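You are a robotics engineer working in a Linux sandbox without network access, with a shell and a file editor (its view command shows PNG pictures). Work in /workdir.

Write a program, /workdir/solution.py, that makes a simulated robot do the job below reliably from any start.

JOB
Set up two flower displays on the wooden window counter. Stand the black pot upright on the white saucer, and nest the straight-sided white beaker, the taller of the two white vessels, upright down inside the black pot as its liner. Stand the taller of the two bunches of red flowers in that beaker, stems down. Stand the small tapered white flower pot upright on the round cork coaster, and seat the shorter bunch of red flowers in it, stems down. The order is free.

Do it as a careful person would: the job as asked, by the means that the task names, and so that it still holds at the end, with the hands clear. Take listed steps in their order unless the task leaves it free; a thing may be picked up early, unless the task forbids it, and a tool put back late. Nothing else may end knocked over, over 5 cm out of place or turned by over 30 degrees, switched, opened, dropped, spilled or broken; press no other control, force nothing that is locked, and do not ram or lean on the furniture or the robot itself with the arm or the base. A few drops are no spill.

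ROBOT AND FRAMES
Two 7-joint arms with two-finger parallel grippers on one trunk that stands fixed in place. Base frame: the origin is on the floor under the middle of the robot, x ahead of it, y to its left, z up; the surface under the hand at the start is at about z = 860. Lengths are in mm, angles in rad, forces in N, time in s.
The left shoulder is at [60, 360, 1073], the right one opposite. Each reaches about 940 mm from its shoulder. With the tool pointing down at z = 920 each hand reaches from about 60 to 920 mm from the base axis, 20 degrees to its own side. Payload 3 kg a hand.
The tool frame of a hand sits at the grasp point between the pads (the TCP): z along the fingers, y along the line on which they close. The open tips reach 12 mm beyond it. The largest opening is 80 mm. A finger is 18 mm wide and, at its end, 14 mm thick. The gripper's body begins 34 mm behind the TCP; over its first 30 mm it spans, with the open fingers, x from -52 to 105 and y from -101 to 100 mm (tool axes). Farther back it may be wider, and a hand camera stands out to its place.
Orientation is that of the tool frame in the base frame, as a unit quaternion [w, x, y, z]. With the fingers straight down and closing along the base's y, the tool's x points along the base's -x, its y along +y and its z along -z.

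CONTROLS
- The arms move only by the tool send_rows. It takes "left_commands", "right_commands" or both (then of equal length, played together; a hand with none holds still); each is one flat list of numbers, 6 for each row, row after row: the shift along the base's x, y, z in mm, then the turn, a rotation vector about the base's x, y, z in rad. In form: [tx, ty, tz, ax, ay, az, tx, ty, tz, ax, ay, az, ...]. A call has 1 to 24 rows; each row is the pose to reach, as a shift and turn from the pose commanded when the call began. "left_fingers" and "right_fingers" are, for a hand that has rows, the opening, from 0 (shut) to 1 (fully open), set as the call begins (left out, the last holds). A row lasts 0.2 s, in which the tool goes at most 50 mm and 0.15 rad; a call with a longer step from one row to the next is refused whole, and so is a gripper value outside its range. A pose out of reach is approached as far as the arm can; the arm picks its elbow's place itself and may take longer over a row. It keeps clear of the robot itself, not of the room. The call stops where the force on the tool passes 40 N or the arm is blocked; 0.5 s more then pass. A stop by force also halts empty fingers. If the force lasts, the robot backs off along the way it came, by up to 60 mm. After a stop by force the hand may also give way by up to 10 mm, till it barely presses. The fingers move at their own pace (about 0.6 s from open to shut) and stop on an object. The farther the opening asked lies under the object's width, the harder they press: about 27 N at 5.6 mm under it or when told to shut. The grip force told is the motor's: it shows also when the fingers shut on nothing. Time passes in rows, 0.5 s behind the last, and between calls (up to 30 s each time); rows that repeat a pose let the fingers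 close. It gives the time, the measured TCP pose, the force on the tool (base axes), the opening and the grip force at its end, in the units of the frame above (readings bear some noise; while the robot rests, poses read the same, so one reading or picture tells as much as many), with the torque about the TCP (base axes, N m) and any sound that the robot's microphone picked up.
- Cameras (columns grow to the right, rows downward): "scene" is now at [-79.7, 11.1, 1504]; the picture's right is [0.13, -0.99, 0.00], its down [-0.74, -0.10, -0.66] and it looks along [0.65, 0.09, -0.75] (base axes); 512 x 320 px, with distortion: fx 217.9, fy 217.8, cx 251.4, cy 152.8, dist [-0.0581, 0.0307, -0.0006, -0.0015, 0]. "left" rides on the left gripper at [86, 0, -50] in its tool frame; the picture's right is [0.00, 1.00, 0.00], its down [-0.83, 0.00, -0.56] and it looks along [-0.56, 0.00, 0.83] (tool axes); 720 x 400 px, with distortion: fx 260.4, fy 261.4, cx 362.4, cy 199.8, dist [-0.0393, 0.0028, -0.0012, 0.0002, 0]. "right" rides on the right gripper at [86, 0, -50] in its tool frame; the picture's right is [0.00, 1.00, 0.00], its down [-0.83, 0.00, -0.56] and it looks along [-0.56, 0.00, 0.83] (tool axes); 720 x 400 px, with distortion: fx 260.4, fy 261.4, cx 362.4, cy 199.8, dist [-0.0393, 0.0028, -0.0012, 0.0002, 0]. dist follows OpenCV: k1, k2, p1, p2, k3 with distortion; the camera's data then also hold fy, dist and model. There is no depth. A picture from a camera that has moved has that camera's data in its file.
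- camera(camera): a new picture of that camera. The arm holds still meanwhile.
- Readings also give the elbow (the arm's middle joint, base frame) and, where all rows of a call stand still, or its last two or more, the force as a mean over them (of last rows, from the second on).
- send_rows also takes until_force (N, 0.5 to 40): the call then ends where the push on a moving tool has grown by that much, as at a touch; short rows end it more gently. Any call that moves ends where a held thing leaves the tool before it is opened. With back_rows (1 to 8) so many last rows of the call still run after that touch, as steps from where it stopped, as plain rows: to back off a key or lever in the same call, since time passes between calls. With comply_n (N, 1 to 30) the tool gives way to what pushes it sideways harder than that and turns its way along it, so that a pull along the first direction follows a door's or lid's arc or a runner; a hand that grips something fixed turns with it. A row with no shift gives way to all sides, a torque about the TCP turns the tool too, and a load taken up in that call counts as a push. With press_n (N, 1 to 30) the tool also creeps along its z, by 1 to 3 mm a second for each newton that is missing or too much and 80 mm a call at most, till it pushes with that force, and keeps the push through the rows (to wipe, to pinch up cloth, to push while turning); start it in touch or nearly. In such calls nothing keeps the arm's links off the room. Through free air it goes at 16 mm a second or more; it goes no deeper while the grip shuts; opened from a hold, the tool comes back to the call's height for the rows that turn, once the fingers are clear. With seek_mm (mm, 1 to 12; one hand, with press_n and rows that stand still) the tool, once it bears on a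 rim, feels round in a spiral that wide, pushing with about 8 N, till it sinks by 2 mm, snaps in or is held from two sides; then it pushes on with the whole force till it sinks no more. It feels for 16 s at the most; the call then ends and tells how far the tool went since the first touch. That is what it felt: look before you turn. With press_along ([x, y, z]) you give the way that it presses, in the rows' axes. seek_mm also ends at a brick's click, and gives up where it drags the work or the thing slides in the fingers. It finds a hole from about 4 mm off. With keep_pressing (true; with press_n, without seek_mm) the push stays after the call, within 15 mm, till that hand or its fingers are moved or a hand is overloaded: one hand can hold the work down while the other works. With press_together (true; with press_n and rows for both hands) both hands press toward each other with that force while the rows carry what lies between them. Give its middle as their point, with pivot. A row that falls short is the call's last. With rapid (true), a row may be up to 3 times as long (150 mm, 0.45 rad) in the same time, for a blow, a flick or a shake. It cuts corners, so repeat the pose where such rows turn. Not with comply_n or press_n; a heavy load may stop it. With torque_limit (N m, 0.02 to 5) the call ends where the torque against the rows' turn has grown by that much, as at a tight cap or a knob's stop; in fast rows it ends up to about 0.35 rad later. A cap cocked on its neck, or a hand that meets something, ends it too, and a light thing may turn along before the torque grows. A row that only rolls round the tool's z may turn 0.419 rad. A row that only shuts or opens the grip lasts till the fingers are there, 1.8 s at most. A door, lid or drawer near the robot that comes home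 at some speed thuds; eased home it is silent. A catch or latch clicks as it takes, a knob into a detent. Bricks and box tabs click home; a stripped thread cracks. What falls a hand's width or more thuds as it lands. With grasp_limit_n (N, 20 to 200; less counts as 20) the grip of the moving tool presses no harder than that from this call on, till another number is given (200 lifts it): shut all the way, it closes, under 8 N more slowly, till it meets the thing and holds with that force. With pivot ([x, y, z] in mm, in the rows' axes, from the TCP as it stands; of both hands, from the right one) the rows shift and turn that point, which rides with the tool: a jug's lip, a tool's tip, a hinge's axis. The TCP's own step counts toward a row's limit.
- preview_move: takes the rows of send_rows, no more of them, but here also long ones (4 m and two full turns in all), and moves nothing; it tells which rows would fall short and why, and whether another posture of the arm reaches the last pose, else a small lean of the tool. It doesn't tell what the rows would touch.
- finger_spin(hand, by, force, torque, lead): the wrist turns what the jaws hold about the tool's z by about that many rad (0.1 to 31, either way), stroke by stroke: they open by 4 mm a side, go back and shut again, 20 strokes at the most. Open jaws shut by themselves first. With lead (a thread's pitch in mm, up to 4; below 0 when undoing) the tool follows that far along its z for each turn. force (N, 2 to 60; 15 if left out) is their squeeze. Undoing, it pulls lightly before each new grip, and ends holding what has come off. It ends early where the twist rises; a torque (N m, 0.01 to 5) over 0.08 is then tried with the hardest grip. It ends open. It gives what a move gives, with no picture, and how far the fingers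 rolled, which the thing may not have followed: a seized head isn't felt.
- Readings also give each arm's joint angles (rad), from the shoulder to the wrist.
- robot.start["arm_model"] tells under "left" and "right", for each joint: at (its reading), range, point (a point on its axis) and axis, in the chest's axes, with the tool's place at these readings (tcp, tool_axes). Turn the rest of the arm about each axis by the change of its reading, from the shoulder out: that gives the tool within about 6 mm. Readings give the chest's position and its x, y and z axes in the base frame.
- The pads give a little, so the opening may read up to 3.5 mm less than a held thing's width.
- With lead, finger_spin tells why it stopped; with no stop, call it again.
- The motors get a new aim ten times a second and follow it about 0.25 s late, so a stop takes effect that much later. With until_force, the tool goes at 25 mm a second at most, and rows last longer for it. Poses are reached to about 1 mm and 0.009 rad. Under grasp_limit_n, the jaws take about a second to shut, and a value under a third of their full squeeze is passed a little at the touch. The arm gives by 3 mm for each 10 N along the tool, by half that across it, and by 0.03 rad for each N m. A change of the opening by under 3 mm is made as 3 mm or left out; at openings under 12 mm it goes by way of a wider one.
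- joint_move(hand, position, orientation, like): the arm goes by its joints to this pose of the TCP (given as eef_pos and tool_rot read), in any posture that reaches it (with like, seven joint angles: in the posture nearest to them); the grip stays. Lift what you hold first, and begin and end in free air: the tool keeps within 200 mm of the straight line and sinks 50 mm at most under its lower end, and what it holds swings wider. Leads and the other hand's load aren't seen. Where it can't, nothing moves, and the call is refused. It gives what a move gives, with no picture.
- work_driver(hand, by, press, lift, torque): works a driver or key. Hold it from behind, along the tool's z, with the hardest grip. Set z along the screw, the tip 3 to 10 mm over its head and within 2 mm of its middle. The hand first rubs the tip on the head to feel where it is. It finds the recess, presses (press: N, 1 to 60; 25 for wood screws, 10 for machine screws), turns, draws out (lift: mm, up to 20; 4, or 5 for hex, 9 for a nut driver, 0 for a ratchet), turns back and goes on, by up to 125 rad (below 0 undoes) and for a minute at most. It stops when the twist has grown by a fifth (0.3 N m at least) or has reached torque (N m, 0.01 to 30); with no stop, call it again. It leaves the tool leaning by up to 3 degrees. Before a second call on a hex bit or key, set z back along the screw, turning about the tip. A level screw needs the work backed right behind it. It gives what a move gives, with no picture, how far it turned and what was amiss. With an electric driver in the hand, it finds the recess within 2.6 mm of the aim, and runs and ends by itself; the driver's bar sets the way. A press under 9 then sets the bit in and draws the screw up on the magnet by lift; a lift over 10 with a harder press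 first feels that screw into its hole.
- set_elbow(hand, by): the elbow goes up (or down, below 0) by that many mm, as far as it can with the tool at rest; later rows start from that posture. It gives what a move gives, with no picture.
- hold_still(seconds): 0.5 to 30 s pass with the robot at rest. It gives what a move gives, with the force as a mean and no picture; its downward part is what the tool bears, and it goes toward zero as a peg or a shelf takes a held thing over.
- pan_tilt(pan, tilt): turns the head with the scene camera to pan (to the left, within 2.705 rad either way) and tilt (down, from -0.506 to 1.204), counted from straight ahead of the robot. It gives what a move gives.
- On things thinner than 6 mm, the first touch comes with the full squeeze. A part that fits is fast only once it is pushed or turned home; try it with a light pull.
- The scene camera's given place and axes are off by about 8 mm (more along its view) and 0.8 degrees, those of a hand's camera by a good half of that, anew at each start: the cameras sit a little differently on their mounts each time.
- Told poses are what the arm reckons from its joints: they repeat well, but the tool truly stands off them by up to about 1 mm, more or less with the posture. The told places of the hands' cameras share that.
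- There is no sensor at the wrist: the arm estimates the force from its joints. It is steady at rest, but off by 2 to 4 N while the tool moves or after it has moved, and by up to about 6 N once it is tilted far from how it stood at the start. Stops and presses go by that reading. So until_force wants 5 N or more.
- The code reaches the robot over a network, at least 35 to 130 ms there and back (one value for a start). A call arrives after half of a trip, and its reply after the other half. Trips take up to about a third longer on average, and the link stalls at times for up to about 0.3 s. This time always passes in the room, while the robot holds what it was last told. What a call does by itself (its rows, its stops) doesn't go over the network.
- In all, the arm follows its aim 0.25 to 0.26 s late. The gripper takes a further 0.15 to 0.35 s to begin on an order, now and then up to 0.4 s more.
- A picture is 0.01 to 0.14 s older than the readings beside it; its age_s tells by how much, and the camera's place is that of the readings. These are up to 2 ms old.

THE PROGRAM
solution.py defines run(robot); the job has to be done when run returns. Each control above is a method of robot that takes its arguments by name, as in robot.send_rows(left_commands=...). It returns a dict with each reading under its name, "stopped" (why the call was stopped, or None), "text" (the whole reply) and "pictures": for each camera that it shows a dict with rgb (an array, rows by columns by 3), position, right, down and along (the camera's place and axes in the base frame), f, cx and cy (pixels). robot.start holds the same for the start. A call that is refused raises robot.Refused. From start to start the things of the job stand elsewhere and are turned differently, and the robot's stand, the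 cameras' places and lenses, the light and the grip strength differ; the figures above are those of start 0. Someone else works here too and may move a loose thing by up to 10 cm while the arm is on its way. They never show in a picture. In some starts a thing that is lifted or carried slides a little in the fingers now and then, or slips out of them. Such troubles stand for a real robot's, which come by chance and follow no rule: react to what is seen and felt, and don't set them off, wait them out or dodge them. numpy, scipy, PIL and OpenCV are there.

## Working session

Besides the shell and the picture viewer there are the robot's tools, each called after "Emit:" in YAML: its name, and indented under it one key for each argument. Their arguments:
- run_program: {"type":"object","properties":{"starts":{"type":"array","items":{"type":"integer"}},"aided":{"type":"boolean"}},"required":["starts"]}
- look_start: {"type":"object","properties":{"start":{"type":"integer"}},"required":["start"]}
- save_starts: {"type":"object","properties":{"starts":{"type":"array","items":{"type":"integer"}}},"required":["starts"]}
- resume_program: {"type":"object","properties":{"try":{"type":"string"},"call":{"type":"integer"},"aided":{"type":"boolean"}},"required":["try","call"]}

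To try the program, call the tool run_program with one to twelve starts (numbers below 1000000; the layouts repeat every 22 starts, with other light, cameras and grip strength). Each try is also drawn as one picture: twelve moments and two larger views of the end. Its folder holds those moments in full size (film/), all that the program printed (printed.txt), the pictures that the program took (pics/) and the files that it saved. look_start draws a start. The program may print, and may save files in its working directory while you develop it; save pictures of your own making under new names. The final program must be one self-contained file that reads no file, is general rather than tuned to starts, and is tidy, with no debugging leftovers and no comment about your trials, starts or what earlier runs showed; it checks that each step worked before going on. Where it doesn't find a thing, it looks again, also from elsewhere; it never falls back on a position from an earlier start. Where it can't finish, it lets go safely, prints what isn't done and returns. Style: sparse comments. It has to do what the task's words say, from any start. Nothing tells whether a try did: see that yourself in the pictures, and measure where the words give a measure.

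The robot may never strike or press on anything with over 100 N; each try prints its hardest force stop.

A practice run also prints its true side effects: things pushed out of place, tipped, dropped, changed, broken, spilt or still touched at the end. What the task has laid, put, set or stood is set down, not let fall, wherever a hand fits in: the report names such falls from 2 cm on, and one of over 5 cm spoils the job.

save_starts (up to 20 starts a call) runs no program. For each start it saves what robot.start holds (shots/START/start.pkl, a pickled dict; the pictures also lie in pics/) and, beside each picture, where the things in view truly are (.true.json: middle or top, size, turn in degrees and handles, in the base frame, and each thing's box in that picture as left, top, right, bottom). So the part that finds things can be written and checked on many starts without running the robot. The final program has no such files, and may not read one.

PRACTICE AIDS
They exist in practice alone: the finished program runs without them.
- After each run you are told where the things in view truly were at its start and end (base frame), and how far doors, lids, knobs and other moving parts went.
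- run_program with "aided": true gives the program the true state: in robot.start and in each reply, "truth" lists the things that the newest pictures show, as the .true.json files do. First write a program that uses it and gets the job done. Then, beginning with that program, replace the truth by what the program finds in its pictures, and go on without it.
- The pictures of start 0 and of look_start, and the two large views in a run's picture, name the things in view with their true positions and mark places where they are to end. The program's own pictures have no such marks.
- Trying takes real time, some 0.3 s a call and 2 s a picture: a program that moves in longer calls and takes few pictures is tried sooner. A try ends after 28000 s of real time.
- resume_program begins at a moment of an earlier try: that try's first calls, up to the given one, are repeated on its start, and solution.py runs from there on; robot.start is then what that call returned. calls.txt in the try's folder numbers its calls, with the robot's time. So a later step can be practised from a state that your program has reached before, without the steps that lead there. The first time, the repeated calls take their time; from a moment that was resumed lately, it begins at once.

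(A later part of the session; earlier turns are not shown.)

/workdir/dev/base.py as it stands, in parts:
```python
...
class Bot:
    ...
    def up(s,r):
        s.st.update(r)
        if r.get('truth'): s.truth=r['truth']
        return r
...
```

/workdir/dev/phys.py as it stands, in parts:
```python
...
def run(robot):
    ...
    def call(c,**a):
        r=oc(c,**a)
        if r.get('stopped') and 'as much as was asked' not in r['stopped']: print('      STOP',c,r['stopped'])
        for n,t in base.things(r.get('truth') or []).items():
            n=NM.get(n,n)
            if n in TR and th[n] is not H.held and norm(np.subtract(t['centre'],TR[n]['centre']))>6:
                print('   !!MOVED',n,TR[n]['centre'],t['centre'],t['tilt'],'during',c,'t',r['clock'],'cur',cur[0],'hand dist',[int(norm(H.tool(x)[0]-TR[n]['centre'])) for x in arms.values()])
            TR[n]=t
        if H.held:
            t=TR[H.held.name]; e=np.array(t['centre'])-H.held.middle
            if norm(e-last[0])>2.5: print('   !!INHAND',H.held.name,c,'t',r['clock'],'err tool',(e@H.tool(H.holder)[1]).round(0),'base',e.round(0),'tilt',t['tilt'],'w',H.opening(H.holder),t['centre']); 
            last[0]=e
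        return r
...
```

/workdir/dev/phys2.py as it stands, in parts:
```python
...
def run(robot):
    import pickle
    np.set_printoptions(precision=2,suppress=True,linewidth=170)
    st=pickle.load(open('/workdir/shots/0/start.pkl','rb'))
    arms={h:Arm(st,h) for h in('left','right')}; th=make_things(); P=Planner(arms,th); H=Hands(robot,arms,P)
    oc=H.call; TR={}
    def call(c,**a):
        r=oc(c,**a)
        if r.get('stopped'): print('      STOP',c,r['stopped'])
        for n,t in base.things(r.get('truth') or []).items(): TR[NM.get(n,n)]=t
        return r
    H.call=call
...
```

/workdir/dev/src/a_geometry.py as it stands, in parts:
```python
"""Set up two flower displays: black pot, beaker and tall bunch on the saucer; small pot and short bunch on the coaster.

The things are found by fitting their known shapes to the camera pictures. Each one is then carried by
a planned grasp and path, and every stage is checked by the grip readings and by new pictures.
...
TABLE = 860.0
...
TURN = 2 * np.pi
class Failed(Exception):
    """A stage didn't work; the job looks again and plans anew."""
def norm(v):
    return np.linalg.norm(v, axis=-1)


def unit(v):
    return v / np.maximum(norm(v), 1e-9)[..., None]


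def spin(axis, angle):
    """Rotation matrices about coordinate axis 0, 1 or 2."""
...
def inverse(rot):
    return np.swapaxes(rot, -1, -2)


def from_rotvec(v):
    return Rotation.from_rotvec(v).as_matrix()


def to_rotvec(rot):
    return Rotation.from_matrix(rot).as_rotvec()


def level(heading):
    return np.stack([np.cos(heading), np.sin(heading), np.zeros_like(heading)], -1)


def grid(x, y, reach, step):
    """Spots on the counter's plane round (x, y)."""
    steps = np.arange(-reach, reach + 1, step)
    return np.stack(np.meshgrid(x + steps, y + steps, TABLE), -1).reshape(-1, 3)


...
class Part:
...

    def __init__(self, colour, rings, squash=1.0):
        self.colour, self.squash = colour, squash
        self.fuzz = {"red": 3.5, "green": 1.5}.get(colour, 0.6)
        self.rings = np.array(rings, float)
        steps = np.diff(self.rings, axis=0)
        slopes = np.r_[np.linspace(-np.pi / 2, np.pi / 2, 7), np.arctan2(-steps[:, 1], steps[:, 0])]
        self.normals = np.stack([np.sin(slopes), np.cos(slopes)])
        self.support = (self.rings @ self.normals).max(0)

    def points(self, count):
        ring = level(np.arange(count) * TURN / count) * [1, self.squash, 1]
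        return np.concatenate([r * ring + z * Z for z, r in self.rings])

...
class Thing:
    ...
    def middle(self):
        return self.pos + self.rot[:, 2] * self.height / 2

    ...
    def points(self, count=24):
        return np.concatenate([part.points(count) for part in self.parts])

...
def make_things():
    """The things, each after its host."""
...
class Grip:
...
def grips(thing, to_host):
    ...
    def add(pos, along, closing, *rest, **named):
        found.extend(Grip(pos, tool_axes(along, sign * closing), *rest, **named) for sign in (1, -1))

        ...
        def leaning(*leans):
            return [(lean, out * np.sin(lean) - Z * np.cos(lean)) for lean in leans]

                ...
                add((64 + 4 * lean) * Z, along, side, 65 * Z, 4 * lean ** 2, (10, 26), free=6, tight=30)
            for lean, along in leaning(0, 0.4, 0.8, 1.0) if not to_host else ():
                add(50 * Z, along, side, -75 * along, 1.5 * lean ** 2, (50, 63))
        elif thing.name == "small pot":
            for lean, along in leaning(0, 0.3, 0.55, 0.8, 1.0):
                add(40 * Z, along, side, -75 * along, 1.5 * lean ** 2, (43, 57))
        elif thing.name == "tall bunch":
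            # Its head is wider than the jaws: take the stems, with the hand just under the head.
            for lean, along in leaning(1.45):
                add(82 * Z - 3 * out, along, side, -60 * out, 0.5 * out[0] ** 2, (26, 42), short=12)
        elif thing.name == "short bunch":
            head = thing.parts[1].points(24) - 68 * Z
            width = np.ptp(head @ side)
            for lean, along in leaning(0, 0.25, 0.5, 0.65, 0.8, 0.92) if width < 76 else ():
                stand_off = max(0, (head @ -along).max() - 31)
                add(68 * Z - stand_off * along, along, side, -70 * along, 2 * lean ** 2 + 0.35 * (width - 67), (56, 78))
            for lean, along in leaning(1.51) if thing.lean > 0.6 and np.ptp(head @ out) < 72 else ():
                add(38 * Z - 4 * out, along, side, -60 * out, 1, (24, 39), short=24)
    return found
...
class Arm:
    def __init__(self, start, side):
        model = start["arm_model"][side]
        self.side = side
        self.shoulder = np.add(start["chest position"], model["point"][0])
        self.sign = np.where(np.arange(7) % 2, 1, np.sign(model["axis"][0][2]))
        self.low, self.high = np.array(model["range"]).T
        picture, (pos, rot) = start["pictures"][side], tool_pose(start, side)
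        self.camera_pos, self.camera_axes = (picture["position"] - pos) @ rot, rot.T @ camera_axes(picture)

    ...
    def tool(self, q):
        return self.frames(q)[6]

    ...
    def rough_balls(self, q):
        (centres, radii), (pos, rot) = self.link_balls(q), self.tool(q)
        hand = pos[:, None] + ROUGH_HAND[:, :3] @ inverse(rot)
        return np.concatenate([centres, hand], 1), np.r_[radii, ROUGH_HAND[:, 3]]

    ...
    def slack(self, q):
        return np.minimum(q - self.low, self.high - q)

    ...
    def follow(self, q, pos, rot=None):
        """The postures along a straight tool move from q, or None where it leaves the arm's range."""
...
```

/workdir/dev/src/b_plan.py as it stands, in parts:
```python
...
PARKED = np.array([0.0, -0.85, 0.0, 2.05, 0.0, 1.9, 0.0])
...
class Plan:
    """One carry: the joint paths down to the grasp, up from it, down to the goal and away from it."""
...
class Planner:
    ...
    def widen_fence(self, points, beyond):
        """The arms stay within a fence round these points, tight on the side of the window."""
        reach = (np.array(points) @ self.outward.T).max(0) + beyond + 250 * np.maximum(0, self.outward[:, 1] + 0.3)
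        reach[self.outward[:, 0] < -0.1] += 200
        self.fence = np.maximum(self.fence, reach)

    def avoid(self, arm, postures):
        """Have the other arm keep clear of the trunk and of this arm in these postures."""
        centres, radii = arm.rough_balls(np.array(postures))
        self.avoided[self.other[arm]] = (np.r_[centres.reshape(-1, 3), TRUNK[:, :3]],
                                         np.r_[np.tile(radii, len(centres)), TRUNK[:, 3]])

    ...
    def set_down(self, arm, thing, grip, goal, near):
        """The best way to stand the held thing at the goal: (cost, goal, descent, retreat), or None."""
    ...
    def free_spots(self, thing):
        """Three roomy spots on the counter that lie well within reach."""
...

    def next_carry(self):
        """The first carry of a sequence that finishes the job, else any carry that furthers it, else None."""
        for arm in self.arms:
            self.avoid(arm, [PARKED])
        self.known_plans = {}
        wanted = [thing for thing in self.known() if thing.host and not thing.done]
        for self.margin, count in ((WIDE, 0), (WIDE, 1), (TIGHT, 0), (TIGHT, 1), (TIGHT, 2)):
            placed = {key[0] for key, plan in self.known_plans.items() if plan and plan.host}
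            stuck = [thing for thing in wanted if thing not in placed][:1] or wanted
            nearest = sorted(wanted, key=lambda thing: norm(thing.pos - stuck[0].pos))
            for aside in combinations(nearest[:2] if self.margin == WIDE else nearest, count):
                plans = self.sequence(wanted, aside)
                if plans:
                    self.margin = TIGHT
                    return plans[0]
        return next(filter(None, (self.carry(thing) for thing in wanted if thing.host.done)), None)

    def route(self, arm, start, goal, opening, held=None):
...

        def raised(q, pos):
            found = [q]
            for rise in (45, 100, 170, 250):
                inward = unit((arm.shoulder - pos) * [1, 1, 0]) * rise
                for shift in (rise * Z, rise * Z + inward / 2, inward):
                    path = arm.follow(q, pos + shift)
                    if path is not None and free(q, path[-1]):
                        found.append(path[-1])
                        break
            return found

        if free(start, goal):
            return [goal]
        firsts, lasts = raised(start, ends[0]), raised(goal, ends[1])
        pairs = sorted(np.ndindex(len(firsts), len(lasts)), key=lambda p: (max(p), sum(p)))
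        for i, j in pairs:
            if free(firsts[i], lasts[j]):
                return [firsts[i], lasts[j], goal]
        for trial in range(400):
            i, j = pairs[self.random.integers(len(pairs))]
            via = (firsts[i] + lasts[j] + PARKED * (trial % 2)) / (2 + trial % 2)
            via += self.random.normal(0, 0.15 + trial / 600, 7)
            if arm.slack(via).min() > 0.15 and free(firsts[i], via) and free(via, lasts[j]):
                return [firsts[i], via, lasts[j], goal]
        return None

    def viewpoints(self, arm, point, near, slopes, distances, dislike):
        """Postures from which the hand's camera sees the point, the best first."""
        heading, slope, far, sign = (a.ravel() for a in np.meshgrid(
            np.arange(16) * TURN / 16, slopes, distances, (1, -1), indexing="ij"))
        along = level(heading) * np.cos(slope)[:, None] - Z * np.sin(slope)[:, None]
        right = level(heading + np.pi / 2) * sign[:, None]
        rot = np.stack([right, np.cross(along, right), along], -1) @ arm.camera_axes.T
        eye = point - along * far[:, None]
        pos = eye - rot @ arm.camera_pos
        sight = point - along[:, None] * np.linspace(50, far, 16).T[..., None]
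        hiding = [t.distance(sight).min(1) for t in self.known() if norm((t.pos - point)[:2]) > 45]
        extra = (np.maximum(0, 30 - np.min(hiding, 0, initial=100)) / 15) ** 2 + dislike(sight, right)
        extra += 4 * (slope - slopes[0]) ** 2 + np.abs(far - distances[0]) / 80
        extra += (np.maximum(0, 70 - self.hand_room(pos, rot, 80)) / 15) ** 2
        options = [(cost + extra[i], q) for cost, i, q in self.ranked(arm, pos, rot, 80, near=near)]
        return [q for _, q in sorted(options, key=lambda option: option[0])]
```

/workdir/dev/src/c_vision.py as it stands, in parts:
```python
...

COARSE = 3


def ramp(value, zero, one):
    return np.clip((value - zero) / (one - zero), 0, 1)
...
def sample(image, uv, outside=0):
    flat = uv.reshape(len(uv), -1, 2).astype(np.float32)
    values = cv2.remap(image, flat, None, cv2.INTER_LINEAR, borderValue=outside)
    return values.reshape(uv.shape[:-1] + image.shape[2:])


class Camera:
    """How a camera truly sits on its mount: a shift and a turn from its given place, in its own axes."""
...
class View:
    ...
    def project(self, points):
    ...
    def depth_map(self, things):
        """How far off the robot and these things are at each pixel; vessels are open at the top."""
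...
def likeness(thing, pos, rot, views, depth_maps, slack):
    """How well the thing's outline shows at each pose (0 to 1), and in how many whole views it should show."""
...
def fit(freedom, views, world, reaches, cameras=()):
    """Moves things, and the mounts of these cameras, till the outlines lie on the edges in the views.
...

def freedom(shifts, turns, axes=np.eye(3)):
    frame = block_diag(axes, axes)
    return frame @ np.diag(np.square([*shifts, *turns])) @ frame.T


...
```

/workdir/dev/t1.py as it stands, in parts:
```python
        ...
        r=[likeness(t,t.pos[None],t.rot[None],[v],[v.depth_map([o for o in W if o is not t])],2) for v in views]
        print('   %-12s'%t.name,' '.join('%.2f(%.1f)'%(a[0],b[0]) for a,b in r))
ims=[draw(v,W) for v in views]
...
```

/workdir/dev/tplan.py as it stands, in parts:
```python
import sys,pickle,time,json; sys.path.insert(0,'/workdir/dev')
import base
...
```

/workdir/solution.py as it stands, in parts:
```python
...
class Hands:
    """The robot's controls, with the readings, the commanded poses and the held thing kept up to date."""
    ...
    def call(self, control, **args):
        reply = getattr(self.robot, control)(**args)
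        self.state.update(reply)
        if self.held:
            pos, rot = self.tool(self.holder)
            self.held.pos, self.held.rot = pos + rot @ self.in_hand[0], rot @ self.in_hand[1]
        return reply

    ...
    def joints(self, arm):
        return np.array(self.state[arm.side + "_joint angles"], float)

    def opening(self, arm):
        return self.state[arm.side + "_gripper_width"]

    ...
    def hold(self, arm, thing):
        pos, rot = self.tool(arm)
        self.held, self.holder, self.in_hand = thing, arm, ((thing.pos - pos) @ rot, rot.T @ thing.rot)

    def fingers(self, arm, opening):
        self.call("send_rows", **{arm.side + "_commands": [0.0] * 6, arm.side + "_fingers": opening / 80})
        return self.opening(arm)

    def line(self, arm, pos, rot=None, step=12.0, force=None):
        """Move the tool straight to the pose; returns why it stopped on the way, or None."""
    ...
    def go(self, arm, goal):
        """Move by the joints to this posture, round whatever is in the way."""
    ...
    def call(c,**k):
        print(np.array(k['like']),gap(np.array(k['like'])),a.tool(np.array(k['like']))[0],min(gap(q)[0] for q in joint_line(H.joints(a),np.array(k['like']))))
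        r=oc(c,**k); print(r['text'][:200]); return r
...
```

```bash
cd /workdir; python - <<'E'
s=open('/workdir/dev/src/a_geometry.py').read()
s=s.replace('''            for lean, along in leaning(1.45):
                add(82 * Z - 3 * out, along, side, -60 * out, 0.5 * out[0] ** 2, (26, 42), short=12)
''','''            for stand_off, cost in ((3, 0), (6, 1), (9, 2.5)):
                add(82 * Z - stand_off * out, out * 0.993 - Z * 0.12, side, -60 * out, cost + 0.5 * out[0] ** 2,
                    (26, 42), short=12)
''')
open('/workdir/dev/src/a_geometry.py','w').write(s)
s=open('/workdir/dev/src/b_plan.py').read()
i=s.index('        def raised(q, pos):'); j=s.index('    def viewpoints(')
s=s[:i]+'''        def raised(q, pos):
            paths = [[q]]
            for rise in (45, 100, 170, 250):
                inward = unit((arm.shoulder - pos) * [1, 1, 0]) * rise
                for shift in (rise * Z, rise * Z + inward / 2, inward):
                    path = arm.follow(q, pos + shift)
                    if path is not None and free(q, path[-1]):
                        paths.append([q, path[-1]])
                        break
            return paths

        def shortened(path):
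            if len(path) == 1:
                return []
            reached = next((i for i in range(len(path) - 1, 1, -1) if free(path[0], path[i])), 1)
            return [path[reached]] + shortened(path[reached:])

        if free(start, goal):
            return [goal]
        trees = raised(start, ends[0]), raised(goal, ends[1])
        for i, j in sorted(np.ndindex(*map(len, trees)), key=lambda pair: (max(pair), sum(pair))):
            if free(trees[0][i][-1], trees[1][j][-1]):
                return shortened(trees[0][i] + trees[1][j][::-1])
        for trial in range(1500):
            mine, theirs = trees[trial % 2], trees[1 - trial % 2]
            aim = self.random.dirichlet((1, 1, 0.5)) @ [start, goal, PARKED] + self.random.normal(0, 0.5, 7)
            path = min(mine, key=lambda path: norm(path[-1] - aim))
            q = path[-1] + unit(aim - path[-1]) * self.random.uniform(0.15, 0.9)
            if arm.slack(q).min() > 0.15 and q[3] > 0.6 and free(path[-1], q):
                mine.append(path + [q])
                other = min(theirs, key=lambda path: norm(path[-1] - q))
                if free(q, other[-1]):
                    whole = mine[-1] + other[::-1]
                    return shortened(whole[::-1] if trial % 2 else whole)
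        return None

'''+s[j:]
open('/workdir/dev/src/b_plan.py','w').write(s)
s=open('/workdir/dev/src/c_vision.py').read()
i=s.index('def freedom(')
s=s[:i]+'''def freedom(shifts, turns, axes=np.eye(3), lever=np.zeros(3)):
    """The covariance of a thing's pose that may shift along and turn about these axes, `lever` from their origin."""
    frame = block_diag(axes, axes)
    frame[:3, 3:] = np.cross(axes.T, lever).T
    return frame @ np.diag(np.square([*shifts, *turns])) @ frame.T


def resting_freedom(thing):
    yaw = 1e-3 if thing.round else 0.25
    if thing.lean > 0.6:
        return freedom((15, 15, 1.5), (0.04, 0.04, 0.3))
    if thing.pos[2] < TABLE + 2 or thing.round:
        return freedom((20, 20, 0.05), (1e-3, 1e-3, yaw))
    return freedom((2, 2, 1), (0.1, 0.1, yaw))


def resting_poses(thing, spots, lying):
    """The ways in which the thing could rest on the counter with its main part over these spots, or on its host."""
    if lying:
        tilts = spin(0, np.linspace(1.15, 1.6, 46))
        low = (thing.points() @ inverse(tilts))[..., 2].min(1)
        best = (tilts[:, 2, 2] * thing.height / 2 - low).argmin()
        rot = spin(2, np.arange(20) * TURN / 20) @ tilts[best]
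        offset = -rot[:, :, 2] * [1, 1, 0] * thing.parts[-1].rings[[0, -1], 0].mean() - low[best] * Z
    else:
        rot = spin(2, [0.0] if thing.round else np.arange(4) * TURN / 8)
        offset = np.zeros((len(rot), 3))
    pos, rots = (spots[:, None] + offset).reshape(-1, 3), np.tile(rot, (len(spots), 1, 1))
    if not lying and thing.host and thing.host.pos is not None:
        if not thing.round:
            leans = from_rotvec(np.r_[[0 * Z], 0.17 * level(np.arange(8) * TURN / 8)])
            rot = (leans[:, None] @ rot).reshape(-1, 3, 3)
        pos, rots = np.r_[pos, np.tile(thing.goal, (len(rot), 1))], np.r_[rots, rot]
    return pos, rots


class Eyes:
    CLEAR, FAINT, VISIBLE = 0.62, 0.42, 0.12

    def __init__(self, hands, planner):
        self.hands, self.planner = hands, planner
        self.cameras = {"scene": Camera(6, 0.01), "left": Camera(3, 0.006), "right": Camera(3, 0.006)}
        self.slack = 8.0

    def view(self, name, picture=None):
        picture = picture or self.hands.call("camera", camera=name)["pictures"][name]
        balls = zip(*(self.hands.balls(arm) for arm in self.planner.arms))
        return View(self.cameras[name], picture, [np.concatenate(both) for both in balls])

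    def shows(self, thing, views):
        depth_maps = [view.depth_map(self.planner.known([thing])) for view in views]
        like, weight = likeness(thing, thing.pos[None], thing.rot[None], views, depth_maps, self.slack)
        return like[0], weight[0]

    def settle(self, thing, views):
        """Fits the thing as it would rest and, if that shows badly, as it might hang on something."""
        fit({thing: resting_freedom(thing)}, views, self.planner.known(), (9, 6, 4, 3))
        shown, pose = self.shows(thing, views), (thing.pos, thing.rot)
        if 0.2 < shown[0] < self.CLEAR and thing.host and len(views) > 1:
            fit({thing: freedom((10, 10, 10), (0.3, 0.3, 0.3))}, views, self.planner.known(), (12, 9, 6, 4, 3))
            loose = self.shows(thing, views)
            if loose[0] > max(self.CLEAR, shown[0] + 0.2):
                return loose
            thing.pos, thing.rot = pose
        return shown

    def search(self, thing, views, spots, may_lie=True):
        """Looks for the thing at these spots and on its host; tells whether it was found."""
        others = self.planner.known([thing])
        depth_maps = [view.depth_map(others) for view in views]
        for other in others:
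            if other.host and thing.host:
                spots = spots[norm((spots - other.middle)[:, :2]) > other.radius * 0.8]
        part, best = thing.parts[-1], (self.FAINT, thing.pos, thing.rot)
        for lying in (False, True)[:1 + bool(may_lie and thing.host)]:
            height = thing.radius * 0.8 if lying else part.rings[[0, -1], 0].mean()
            probes = spots[:, None] + height * Z + 0.6 * thing.radius * np.array([0 * X, X, -X, Y, -Y])
            colour = np.array([sample(view.maps[part.colour], view.project(probes)[0])[..., 0].mean(1) for view in views])
            order = np.argsort(-colour.sum(0))[:300 if lying else 900]
            pos, rot = resting_poses(thing, spots[order[colour[:, order].max(0) > 0.15]], lying)
            if not len(pos):
                continue
            like, weight = likeness(thing, pos, rot, views, depth_maps, max(5, self.slack))
            worth = like * weight / (weight + 0.3)
            for _ in range(3):
                i = worth.argmax()
                if worth[i] < 0.2:
                    break
                thing.pos, thing.rot = pos[i], rot[i]
                like, weight = self.settle(thing, views)
                score = like * min(1, weight / 0.3) - 0.06 * lying
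                best = max(best, (score, thing.pos, thing.rot), key=lambda found: found[0])
                worth[(norm(pos - pos[i]) < 18) & (rot[:, :, 2] @ rot[i, :, 2] > 0.9)] = 0
        score, thing.pos, thing.rot = best
        return score > self.FAINT

    def locate(self, thing, views):
        """Updates the thing's pose: True if it is seen at or near its place, None if that is hidden, else False."""
        pose = thing.pos, thing.rot
        like, weight = self.settle(thing, views)
        if like > self.CLEAR and weight > self.VISIBLE:
            return True
        thing.pos, thing.rot = pose
        return self.search(thing, views, grid(*thing.middle[:2], 176, 8)) if weight > self.VISIBLE else None

    def glance(self, views):
        """Follows things that are plainly gone from their places; tells whether there were any."""
        gone = False
        for thing in self.planner.known([self.hands.held]):
            like, weight = self.shows(thing, views)
            if like < 0.2 and weight > 0.5:
                before = thing.middle
                gone |= self.search(thing, views, grid(*before[:2], 176, 8)) and norm(thing.middle - before) > 12
        return gone

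    def refit_held(self, views):
        """The held thing can shift and turn only between the pads."""
        thing, (pos, rot) = self.hands.held, self.hands.tool(self.hands.holder)
        free = freedom((4, 1.2, 4), (0.025, 0.1, 0.025), rot, thing.pos - pos)
        fit({thing: free}, views, self.planner.known(), (12, 9, 6, 4, 3, 3))
        self.hands.hold(self.hands.holder, thing)

    def find_all(self, views):
        """Finds the things afresh, and with them the true mounts of the cameras."""
        things = self.planner.things
        for thing in things:
            thing.pos = None
        for thing in sorted(things, key=lambda thing: -thing.radius if thing.round else 1 / thing.radius):
            self.search(thing, views, WORKSPACE, may_lie=False)
        for _ in range(2 if self.planner.known() else 0):
            known = self.planner.known()
            fit({thing: resting_freedom(thing) for thing in known}, views, known, (14, 9, 6, 4, 3, 3),
                list(self.cameras.values()))
            self.sort_vessels(views)

    def sort_vessels(self, views):
        """Tells the two white vessels apart by which way round their shapes fit better."""
        pair = [thing for thing in self.planner.known() if thing.host and thing.parts[0].colour == "white"]
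        if len(pair) == 2:
            tried = []
            for places in ([t.pos for t in pair], [t.pos for t in pair[::-1]]):
                pair[0].pos, pair[1].pos = places
                fit({thing: resting_freedom(thing) for thing in pair}, views, self.planner.known(), (9, 6, 4, 3))
                tried.append((sum(likeness(t, t.pos[None], t.rot[None], views, [v.robot_depth for v in views], 0)[0][0]
                                  for t in pair), [t.pos for t in pair]))
            pair[0].pos, pair[1].pos = max(tried, key=lambda way: way[0])[1]
'''
s=s.replace("COARSE = 3\n","COARSE = 3\nWORKSPACE = grid(650, 0, 700, 10)\nWORKSPACE = WORKSPACE[np.abs(WORKSPACE[:, 0] - 650) < 480]\n")
open('/workdir/dev/src/c_vision.py','w').write(s)
E
cat > dev/src/e_job.py <<'E'


# ---------------------------------------------------------------- the job

class Job:
    def __init__(self, robot):
        self.start = robot.start
        self.arms = [Arm(robot.start, side) for side in ("left", "right")]
        self.things = make_things()
        self.planner = Planner(self.arms, self.things)
        self.hands = Hands(robot, self.planner)
        self.eyes = Eyes(self.hands, self.planner)
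        self.plan = None
        for arm in self.arms:
            for q in (PARKED, self.hands.joints(arm)):
                centres, radii = arm.rough_balls(q)
                self.planner.widen_fence(centres[0, radii < 70], 100)

    def park(self, arm):
        self.hands.go(arm, PARKED)

    def overlook(self, arm, point, views, distances):
        """Adds a view down on the point from this hand's camera, unlike the views so far, if the arm can get there."""
        def dislike(sight, right):
            return sum(3 * np.exp(-norm(sight[:, -1] - view.eye) / 150)
                       + 1.5 * (view.camera is self.eyes.cameras[arm.side]) * np.maximum(0, right @ view.axes[:, 0]) ** 3
                       for view in views)

        other = self.planner.other[arm]
        self.park(other)
        self.planner.avoid(other, [PARKED])
        postures = self.planner.viewpoints(arm, point, self.hands.joints(arm), (1.0, 0.8, 1.25), distances, dislike)
        try:
            self.hands.go(arm, *postures[:4])
        except Failed:
            return
        views.append(self.eyes.view(arm.side))

    def survey(self):
        eyes, planner = self.eyes, self.planner
        views = [eyes.view(name, picture) for name, picture in self.start["pictures"].items()]
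        for arm in self.arms:
            self.park(arm)
        for pan in (None, 0.5, -0.5, 0.0):
            if pan is not None:
                self.hands.call("pan_tilt", pan=pan, tilt=0.75)
            views.append(eyes.view("scene"))
            eyes.find_all(views)
            if len(planner.known()) == len(self.things) and not pan:
                break
        places = [thing.pos for thing in planner.known()] or [np.array([550, 0, TABLE])]
        planner.widen_fence(places, 175)
        for arm in self.arms:
            for _ in range(4):
                self.overlook(arm, np.mean(places, 0) + 30 * Z, views, (440, 380, 500))
        eyes.slack = 4.0
        eyes.find_all(views)
        eyes.slack = 1.5
        if len(planner.known()) < 3:
            raise Failed("the things weren't found")
        planner.widen_fence([thing.pos for thing in planner.known()], 175)
        planner.counter = np.array([thing.pos[:2] for thing in planner.known()])

    def review(self, point):
        """Looks at everything anew, most closely round the point; what isn't found counts as lost."""
        near, far = sorted(self.arms, key=lambda arm: norm(arm.shoulder - point))
        views, missing = [], []
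        for count, arm in enumerate((near, near, far, far, near)):
            self.overlook(arm, point + 30 * Z, views, (340, 420) if count < 2 else (420, 500))
            if count == 1:
                views.append(self.eyes.view("scene"))
            if count > 0:
                missing = self.check_all(views)
                if not missing:
                    break
        for thing in missing:
            thing.pos = None
        self.planner.widen_fence([thing.middle for thing in self.planner.known()] or [point], 100)

    def check_all(self, views):
        """Updates the things' poses and returns those that aren't found. A thing seen in place vouches for its hosts."""
        vouched = set()
        for thing in self.planner.known()[::-1]:
            like, weight = self.eyes.shows(thing, views)
            if thing.seated and (thing in vouched or like > Eyes.CLEAR and weight > Eyes.VISIBLE):
                vouched.add(thing.host)
        return [thing for thing in self.things if thing not in vouched
                and (thing.pos is None or self.eyes.locate(thing, views) is False)
                and not self.eyes.search(thing, views, WORKSPACE)]

    def check_grip(self, stopped=None):
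        plan = self.plan
        if not plan.grip.width[0] < self.hands.opening(plan.arm) < plan.grip.width[1]:
            raise Failed(f"the {plan.thing.name} isn't in the hand")
        if stopped:
            raise Failed(stopped)

    def take(self):
        plan, hands, eyes = self.plan, self.hands, self.eyes
        arm, grip, thing = plan.arm, plan.grip, plan.thing
        planned_pos, planned_rot = thing.pos + thing.rot @ grip.pos, thing.rot
        self.park(self.planner.other[arm])
        hands.fingers(arm, grip.free)
        hands.go(arm, plan.approach[0])
        for look in range(5):
            before = thing.middle
            views = [eyes.view(arm.side)]
            if not eyes.locate(thing, views):
                views.append(eyes.view("scene"))
                if not eyes.locate(thing, views):
                    raise Failed(f"the {thing.name} isn't seen at its place")
            rot = swing(planned_rot[:, 2], thing.rot[:, 2]) @ planned_rot
            pos = thing.pos + rot @ grip.pos
            if eyes.glance(views) or norm(pos - planned_pos) > 12 or norm(to_rotvec(thing.rot @ planned_rot.T)) > 0.3:
                raise Failed("things have moved")
            if look > 0 and norm(thing.middle - before) < 2:
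                break
            hands.line(arm, pos + rot @ grip.back, rot @ grip.rot)
        else:
            raise Failed(f"the {thing.name} doesn't keep still")

        self.planner.failed_grasps.append((arm, pos, rot @ grip.rot))
        stopped = hands.line(arm, pos, rot @ grip.rot, step=4, force=9)
        like, weight = eyes.shows(thing, [eyes.view(arm.side)])
        if norm(hands.tool(arm)[0] - pos) > 5 or (like < 0.15 and weight > 0.3):
            hands.shift(arm, rot @ grip.back, step=6)
            raise Failed(stopped or f"the {thing.name} isn't between the fingers")
        hands.fingers(arm, grip.tight)
        hands.hold(arm, thing)
        self.check_grip()
        lift = np.diff(arm.tool(plan.lift[[0, -1]])[0], axis=0)[0]
        self.check_grip(hands.shift(arm, lift, step=8))
        self.planner.failed_grasps.pop()

    def post_watcher(self):
        """Sets the free hand's camera to watch the set-down along the line on which the fingers close."""
        plan, planner = self.plan, self.planner
        arm, watcher = plan.arm, planner.other[plan.arm]
        centres, radii = arm.rough_balls(plan.descent[0])
        body = norm(centres[0] - arm.tool(plan.descent[0])[0]) > 50
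        closing = arm.tool(plan.descent[0])[1][0, :, 1]

        def dislike(sight, right):
            gap = (norm(sight[:, :, None] - centres[0, body]) - radii[body]).min((1, 2))
            return (np.maximum(0, 12 - gap) / 8) ** 2 + 3 * (right @ closing) ** 2

        planner.avoid(arm, [plan.descent[0], plan.descent[-1], plan.retreat[-1]])
        point = (plan.goal + 3 * plan.thing.pos) / 4
        postures = planner.viewpoints(watcher, point, self.hands.joints(watcher), (0.5, 0.35, 0.7),
                                      (230, 290, 360, 440), dislike)
        try:
            self.hands.go(watcher, *postures[:4])
        except Failed:
            self.park(watcher)
        return watcher.side

    def replan_set_down(self, to_host):
        """Plans the set-down anew for the thing as it now sits in the hand: on its host, else on the counter."""
        plan, planner = self.plan, self.planner
        arm, thing = plan.arm, plan.thing
        self.park(planner.other[arm])
        planner.avoid(planner.other[arm], [PARKED])
        pos, rot = self.hands.tool(arm)
        grip = replace(plan.grip, pos=(pos - thing.pos) @ thing.rot, rot=thing.rot.T @ rot)
        goals = [(thing.host, thing.goal)] if to_host else []
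        for host, goal in goals + [(None, spot) for spot in planner.free_spots(thing)]:
            drop = planner.set_down(arm, thing, grip, goal, self.hands.joints(arm))
            if drop:
                self.plan = Plan(thing, host, arm, grip, plan.approach, plan.lift, *drop)
                return
        raise Failed(f"there is no way to set the {thing.name} down")

    def line_up(self, cameras):
        """Stands the held thing upright over its goal, by sight; False if that takes a new plan."""
        plan, hands, eyes = self.plan, self.hands, self.eyes
        arm, thing = plan.arm, plan.thing
        hover, hover_rot = (a[0] for a in arm.tool(plan.descent[0]))
        for look in range(4):
            views = [eyes.view(name) for name in cameras]
            self.check_grip()
            eyes.glance(views)
            if plan.host:
                if eyes.locate(plan.host, views) is False or not plan.host.done:
                    raise Failed(f"the {plan.host.name} isn't at its place")
                plan.goal = thing.goal
            eyes.refit_held(views)
            pos, rot = hands.tool(arm)
            upright = swing(thing.rot[:, 2], Z) if thing.lean > 0.03 else np.eye(3)
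            aim = plan.goal + upright @ (pos - thing.pos)
            aim[2] = max(hover[2], aim[2] + 15)
            if norm(aim - hover) > 18 or norm(to_rotvec(upright @ rot @ hover_rot.T)) > 0.16:
                return False
            settled = look > 0 and norm((plan.goal - thing.pos)[:2]) < 2.5
            self.check_grip(hands.line(arm, hands.aim[arm][0] + aim - pos, upright @ hands.aim[arm][1], step=6))
            if settled:
                break
        return True

    def lower(self):
        """Lowers the held thing till it touches; False if it does so too early, and then it is raised again."""
        plan, hands = self.plan, self.hands
        arm, thing = plan.arm, plan.thing
        top, short = hands.aim[arm][0], plan.grip.short * bool(plan.host)
        if not hands.shift(arm, (plan.goal[2] + short + 14 - thing.pos[2]) * Z, step=3, force=8):
            hands.shift(arm, -(short + 20) * Z, step=2, force=6)
        self.check_grip()
        if thing.pos[2] - plan.goal[2] > short + 8:
            self.check_grip(hands.line(arm, top, step=6))
            return False
        if short:
            hands.shift(arm, 2 * Z)
        return True

    def let_go(self):
        plan, hands = self.plan, self.hands
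        hands.held = None
        hands.fingers(plan.arm, plan.grip.free)
        hands.shift(plan.arm, hands.aim[plan.arm][1] @ plan.grip.rot.T @ plan.grip.back, step=5, force=15)

    def put(self):
        cameras = None
        for attempt in range(6):
            if cameras is None:
                self.hands.go(self.plan.arm, self.plan.descent[0])
                self.check_grip()
                cameras = [self.plan.arm.side, self.post_watcher()]
            lined_up = self.line_up(cameras)
            if lined_up and self.lower():
                break
            if not lined_up or attempt == 2:
                self.replan_set_down(self.plan.host and attempt < 2)
                cameras = None
        else:
            raise Failed(f"the {self.plan.thing.name} couldn't be set down")
        plan, thing = self.plan, self.plan.thing
        self.let_go()
        thing.pos, thing.rot = np.r_[thing.pos[:2], plan.goal[2]], swing(thing.rot[:, 2], Z) @ thing.rot
        seen = self.eyes.locate(thing, [self.eyes.view(name) for name in cameras])
        if not seen or (plan.host and not thing.seated):
            raise Failed(f"the {thing.name} isn't seen standing in its place")

    def free_hand(self):
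        """After a failure: sets down what is still held, and draws the hand up and away."""
        plan, hands = self.plan, self.hands
        if not hands.held:
            return
        if plan.grip.width[0] < hands.opening(plan.arm) < plan.grip.width[1]:
            try:
                self.replan_set_down(False)
                hands.go(plan.arm, self.plan.descent[0])
            except Failed as failure:
                print("Setting it down where it is:", failure)
            hands.shift(plan.arm, (TABLE - 6 - plan.thing.pos[2]) * Z, step=3, force=7)
        self.let_go()
        plan.thing.pos = np.r_[plan.thing.pos[:2], TABLE]
        plan.thing.rot = swing(plan.thing.rot[:, 2], Z) @ plan.thing.rot

    def work(self):
        self.survey()
        doubt, idle = None, 0
        for _ in range(30):
            try:
                self.free_hand()
                if doubt is not None:
                    self.review(doubt)
                    doubt = None
                self.plan = self.planner.next_carry()
                if self.plan:
                    idle, doubt = 0, self.plan.thing.pos
                    self.take()
                    self.put()
                    doubt = None
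                    continue
                self.review(np.r_[self.planner.counter.mean(0), TABLE])
                idle += 1
                if idle > 2 or all(thing.done for thing in self.things):
                    return
            except Failed as failure:
                print("Looking again:", failure)
                if self.plan and self.plan.thing.pos is not None:
                    doubt = np.r_[self.plan.thing.middle[:2], TABLE]

    def finish(self):
        for action in (self.free_hand, *(lambda arm=arm: self.park(arm) for arm in self.arms)):
            try:
                action()
            except Failed as failure:
                print("While clearing the hands:", failure)
        undone = [f"{thing.name} on the {thing.host.name}" for thing in self.things if thing.host and not thing.done]
        print("Not done: " + "; ".join(undone) if undone else "Both flower displays are set up.")


def run(robot):
    job = Job(robot)
    try:
        job.work()
    except Failed as failure:
        print("Giving up:", failure)
    job.finish()
E
python - <<'E'
s=open('/workdir/dev/src/a_geometry.py').read()
s=s.replace('''def level(heading):''','''def swing(start, end):
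    """The least rotation that takes one unit vector to another."""
    axis = np.cross(start, end)
    return from_rotvec(unit(axis) * np.arctan2(norm(axis), start @ end))


def level(heading):''')
open('/workdir/dev/src/a_geometry.py','w').write(s)
E
cat > dev/spy.py <<'E'


# ---- development harness: logs estimates against the truth
import sys,pickle,time as _time; sys.path.insert(0,'/workdir/dev')
import base as _base
_run=run
def run(robot):
    NM={'pot':'black pot','small':'small pot','tall':'tall bunch','short':'short bunch'}
    sys.stdout=open('log.txt','w',buffering=1)
    np.set_printoptions(precision=1,suppress=True,linewidth=170)
    if 'arm_model' not in robot.start or len(robot.start.get('pictures',{}))<3:
        robot.start['pictures']={c:robot.camera(camera=c)['pictures'][c] for c in('scene','left','right')}
        robot.start.setdefault('arm_model',pickle.load(open('/workdir/shots/0/start.pkl','rb'))['arm_model'])
    TR={}; J=[None]; rec=[]; t00=_time.time()
    def truth(r,c=''):
        for n,t in _base.things(r.get('truth') or []).items():
            n=NM.get(n,n); held=J[0] and J[0].hands.held
            if n in TR and not(held and held.name==n) and norm(np.subtract(t['centre'],TR[n]['centre']))>11:
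                print('   !!MOVED',n,TR[n]['centre'],t['centre'],'tilt',t['tilt'],c,r['clock'])
            TR[n]=t
    truth(robot.start)
    def err(t):
        if t.pos is None: return 'none'
        if t.name not in TR: return str(t.middle)
        T=TR[t.name]; s='%s lean %.0f/%.0f'%(t.middle-T['centre'],np.degrees(t.lean),T['tilt'])
        if not t.round and t.lean<.5: s+=' yaw %.0f'%((np.degrees(np.arctan2(t.rot[1,0],t.rot[0,0]))-T['yaw']+90)%180-90)
        return s
    def wrap(cls,name,after):
        f=getattr(cls,name)
        def g(self,*a,**k):
            t0=_time.time(); r=f(self,*a,**k); after(self,r,_time.time()-t0,*a,**k); return r
        setattr(cls,name,g)
    wrap(Job,'__init__',lambda s,r,dt,*a:J.__setitem__(0,s))
    def called(s,r,dt,c,**k):
        truth(r,c)
        if r.get('stopped') and 'as much as was asked' not in r['stopped']: print('   !!STOP',c,r['stopped'][:140])
        if 'hook' in globals(): hook(J[0],c,k,r)
    wrap(Hands,'call',called)
    def viewed(s,v,dt,name,picture=None):
        p=dict(v.picture); p['rgb']=cv2.imencode('.png',p['rgb'])[1]; h=s.hands
        rec.append(dict(name=name,pic=p,truth=dict(TR),state={k:x for k,x in h.state.items() if k not in('pictures','truth')},held=h.held and h.held.name,
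            est={t.name:(t.pos,t.rot) for t in s.planner.things},cams={n:c.error for n,c in s.cameras.items()}))
        v.index=len(rec)-1
    wrap(Eyes,'view',viewed)
    idx=lambda views:[v.index for v in views]
    wrap(Eyes,'find_all',lambda s,r,dt,views:print('find_all %d views %.0fs'%(len(views),dt),*['\n     %-11s %s %s'%(t.name,err(t),t.pos is not None and '%.2f(%.1f)'%s.shows(t,views)) for t in s.planner.things],'\n    ',[c.error*[1,1,1,57,57,57] for c in s.cameras.values()]))
    wrap(Eyes,'locate',lambda s,r,dt,t,views:print('    locate',t.name,r,err(t),'%.2f(%.1f)'%s.shows(t,views),idx(views)))
    wrap(Eyes,'search',lambda s,r,dt,t,views,spots,may_lie=True:may_lie and print('    !search',t.name,r,err(t),len(spots),'%.0fs'%dt,idx(views)))
    wrap(Eyes,'refit_held',lambda s,r,dt,views:print('    held',s.hands.held.name,err(s.hands.held),*['%.2f(%.1f)'%s.shows(s.hands.held,[v]) for v in views],idx(views)))
    wrap(Planner,'next_carry',lambda s,p,dt:print('PLAN',p and '%s -> %s %s cost %.1f lean %.0f'%(p.thing.name,p.host.name if p.host else p.goal,p.arm.side,p.cost,np.degrees(np.arccos(-p.grip.rot[2,2]))),'%.0fs'%dt,'clock',J[0].hands.state['clock']))
    wrap(Job,'take',lambda s,r,dt:print('    taken w',s.hands.opening(s.plan.arm),err(s.plan.thing)))
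    wrap(Job,'lower',lambda s,r,dt:print('    lowered',r,'above %.1f'%(s.plan.thing.pos[2]-s.plan.goal[2]),err(s.plan.thing)))
    wrap(Job,'replan_set_down',lambda s,r,dt,*a:print('    !replanned',s.plan.goal))
    wrap(Job,'review',lambda s,r,dt,*a:print('  reviewed %.0fs'%dt))
    try: _run(robot)
    finally:
        print('END real %.0fs'%(_time.time()-t00),{n:(t['centre'],t['tilt']) for n,t in TR.items()})
        pickle.dump(rec,open('rec.pkl','wb'))
E
cat > dev/mk.sh <<'E'
#!/bin/bash
cd /workdir; cat dev/src/{a_geometry,b_plan,c_vision,d_motion,e_job}.py "$@" > solution.py; python -m pyflakes solution.py 2>/dev/null; python -c "import ast;ast.parse(open('/workdir/solution.py').read())"
E
chmod +x dev/mk.sh; dev/mk.sh dev/spy.py; timeout 300 python dev/tplan.py 2 9 18 19 4
```

```text
2 small r c0.4 l0 r111 2s/5 | black r c0.4 l8 r131 1s/4 | beake r c0.2 l0 r131 0s/3 | short l c0.4 l14 r121 0s/2 | tall  r c5.1 l83 r22X 7s/1
9 small r c0.8 l0 r111 3s/5 | black r c0.1 l8 r121 1s/4 | beake r c0.3 l0 r121 0s/3 | short l c0.5 l14 r131 0s/2 | tall  r c1.6 l83 r222 0s/1
18 small r c0.3 l0 r121 18s/17 | black r c0.7 l8 r111 14s/13 | short l c3.1 l37 r111 10s/10 | beake* r c0.2 l0 r111 7s/8 | beake r c2.1 l26 r131 1s/2 | tall  r c2.1 l83 r432 2s/1
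19 small r c0.8 l0 r121 2s/5 | black r c0.1 l8 r111 1s/4 | beake r c0.0 l0 r131 0s/3 | short r c3.8 l46 r121 0s/2 | tall  r c1.5 l83 r322 1s/1
4 small r c0.4 l17 r111 9s/31 | short r c1.8 l29 r111 4s/25 | tall * r c2.1 l83 r313 2s/13 | black r c0.2 l8 r131 1s/3 | beake r c0.1 l0 r131 0s/2 | tall  r c1.3 l83 r322 0s/1
```

Emit:
run_program:
  starts: [0]
  aided: true

```text
start 0: the program ran to its end; ended at 537 s after 354 calls; force stops 0; side effects: none; picture: runs/016_start0/film.png
truly, at the start (base frame, mm): flower pot middle [352.0, 159.0, 903.0], turned 95.0 degrees; saucer middle [591.0, 107.0, 870.0], turned 174.0 degrees; beaker middle [486.0, 244.0, 895.0], turned 43.0 degrees; bunch of flowers middle [771.0, -39.0, 945.0], turned -83.0 degrees; shelf cup top [486.0, 244.0, 864.0], turned 43.0 degrees; flower pot middle [565.0, -200.0, 888.0], turned -159.0 degrees; coaster middle [391.0, -186.0, 863.0], turned 170.0 degrees; bunch of flowers middle [781.0, 252.0, 910.0], turned 145.0 degrees; flowers red pot top [565.0, -200.0, 865.0], turned -159.0 degrees
truly, at the end (base frame, mm): flower pot middle [592.0, 107.0, 909.0], turned 66.0 degrees; saucer middle [591.0, 107.0, 870.0], turned 174.0 degrees; beaker middle [592.0, 107.0, 906.0], turned 21.0 degrees; flowers yellow pot top [592.0, 107.0, 871.0], turned 66.0 degrees; bunch of flowers middle [594.0, 111.0, 960.0], turned -122.0 degrees; flower pot middle [390.0, -186.0, 894.0], turned -144.0 degrees; coaster middle [391.0, -186.0, 863.0], turned 170.0 degrees; bunch of flowers middle [390.0, -186.0, 920.0], turned 86.0 degrees; flowers red pot top [390.0, -186.0, 871.0], turned -144.0 degrees
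```

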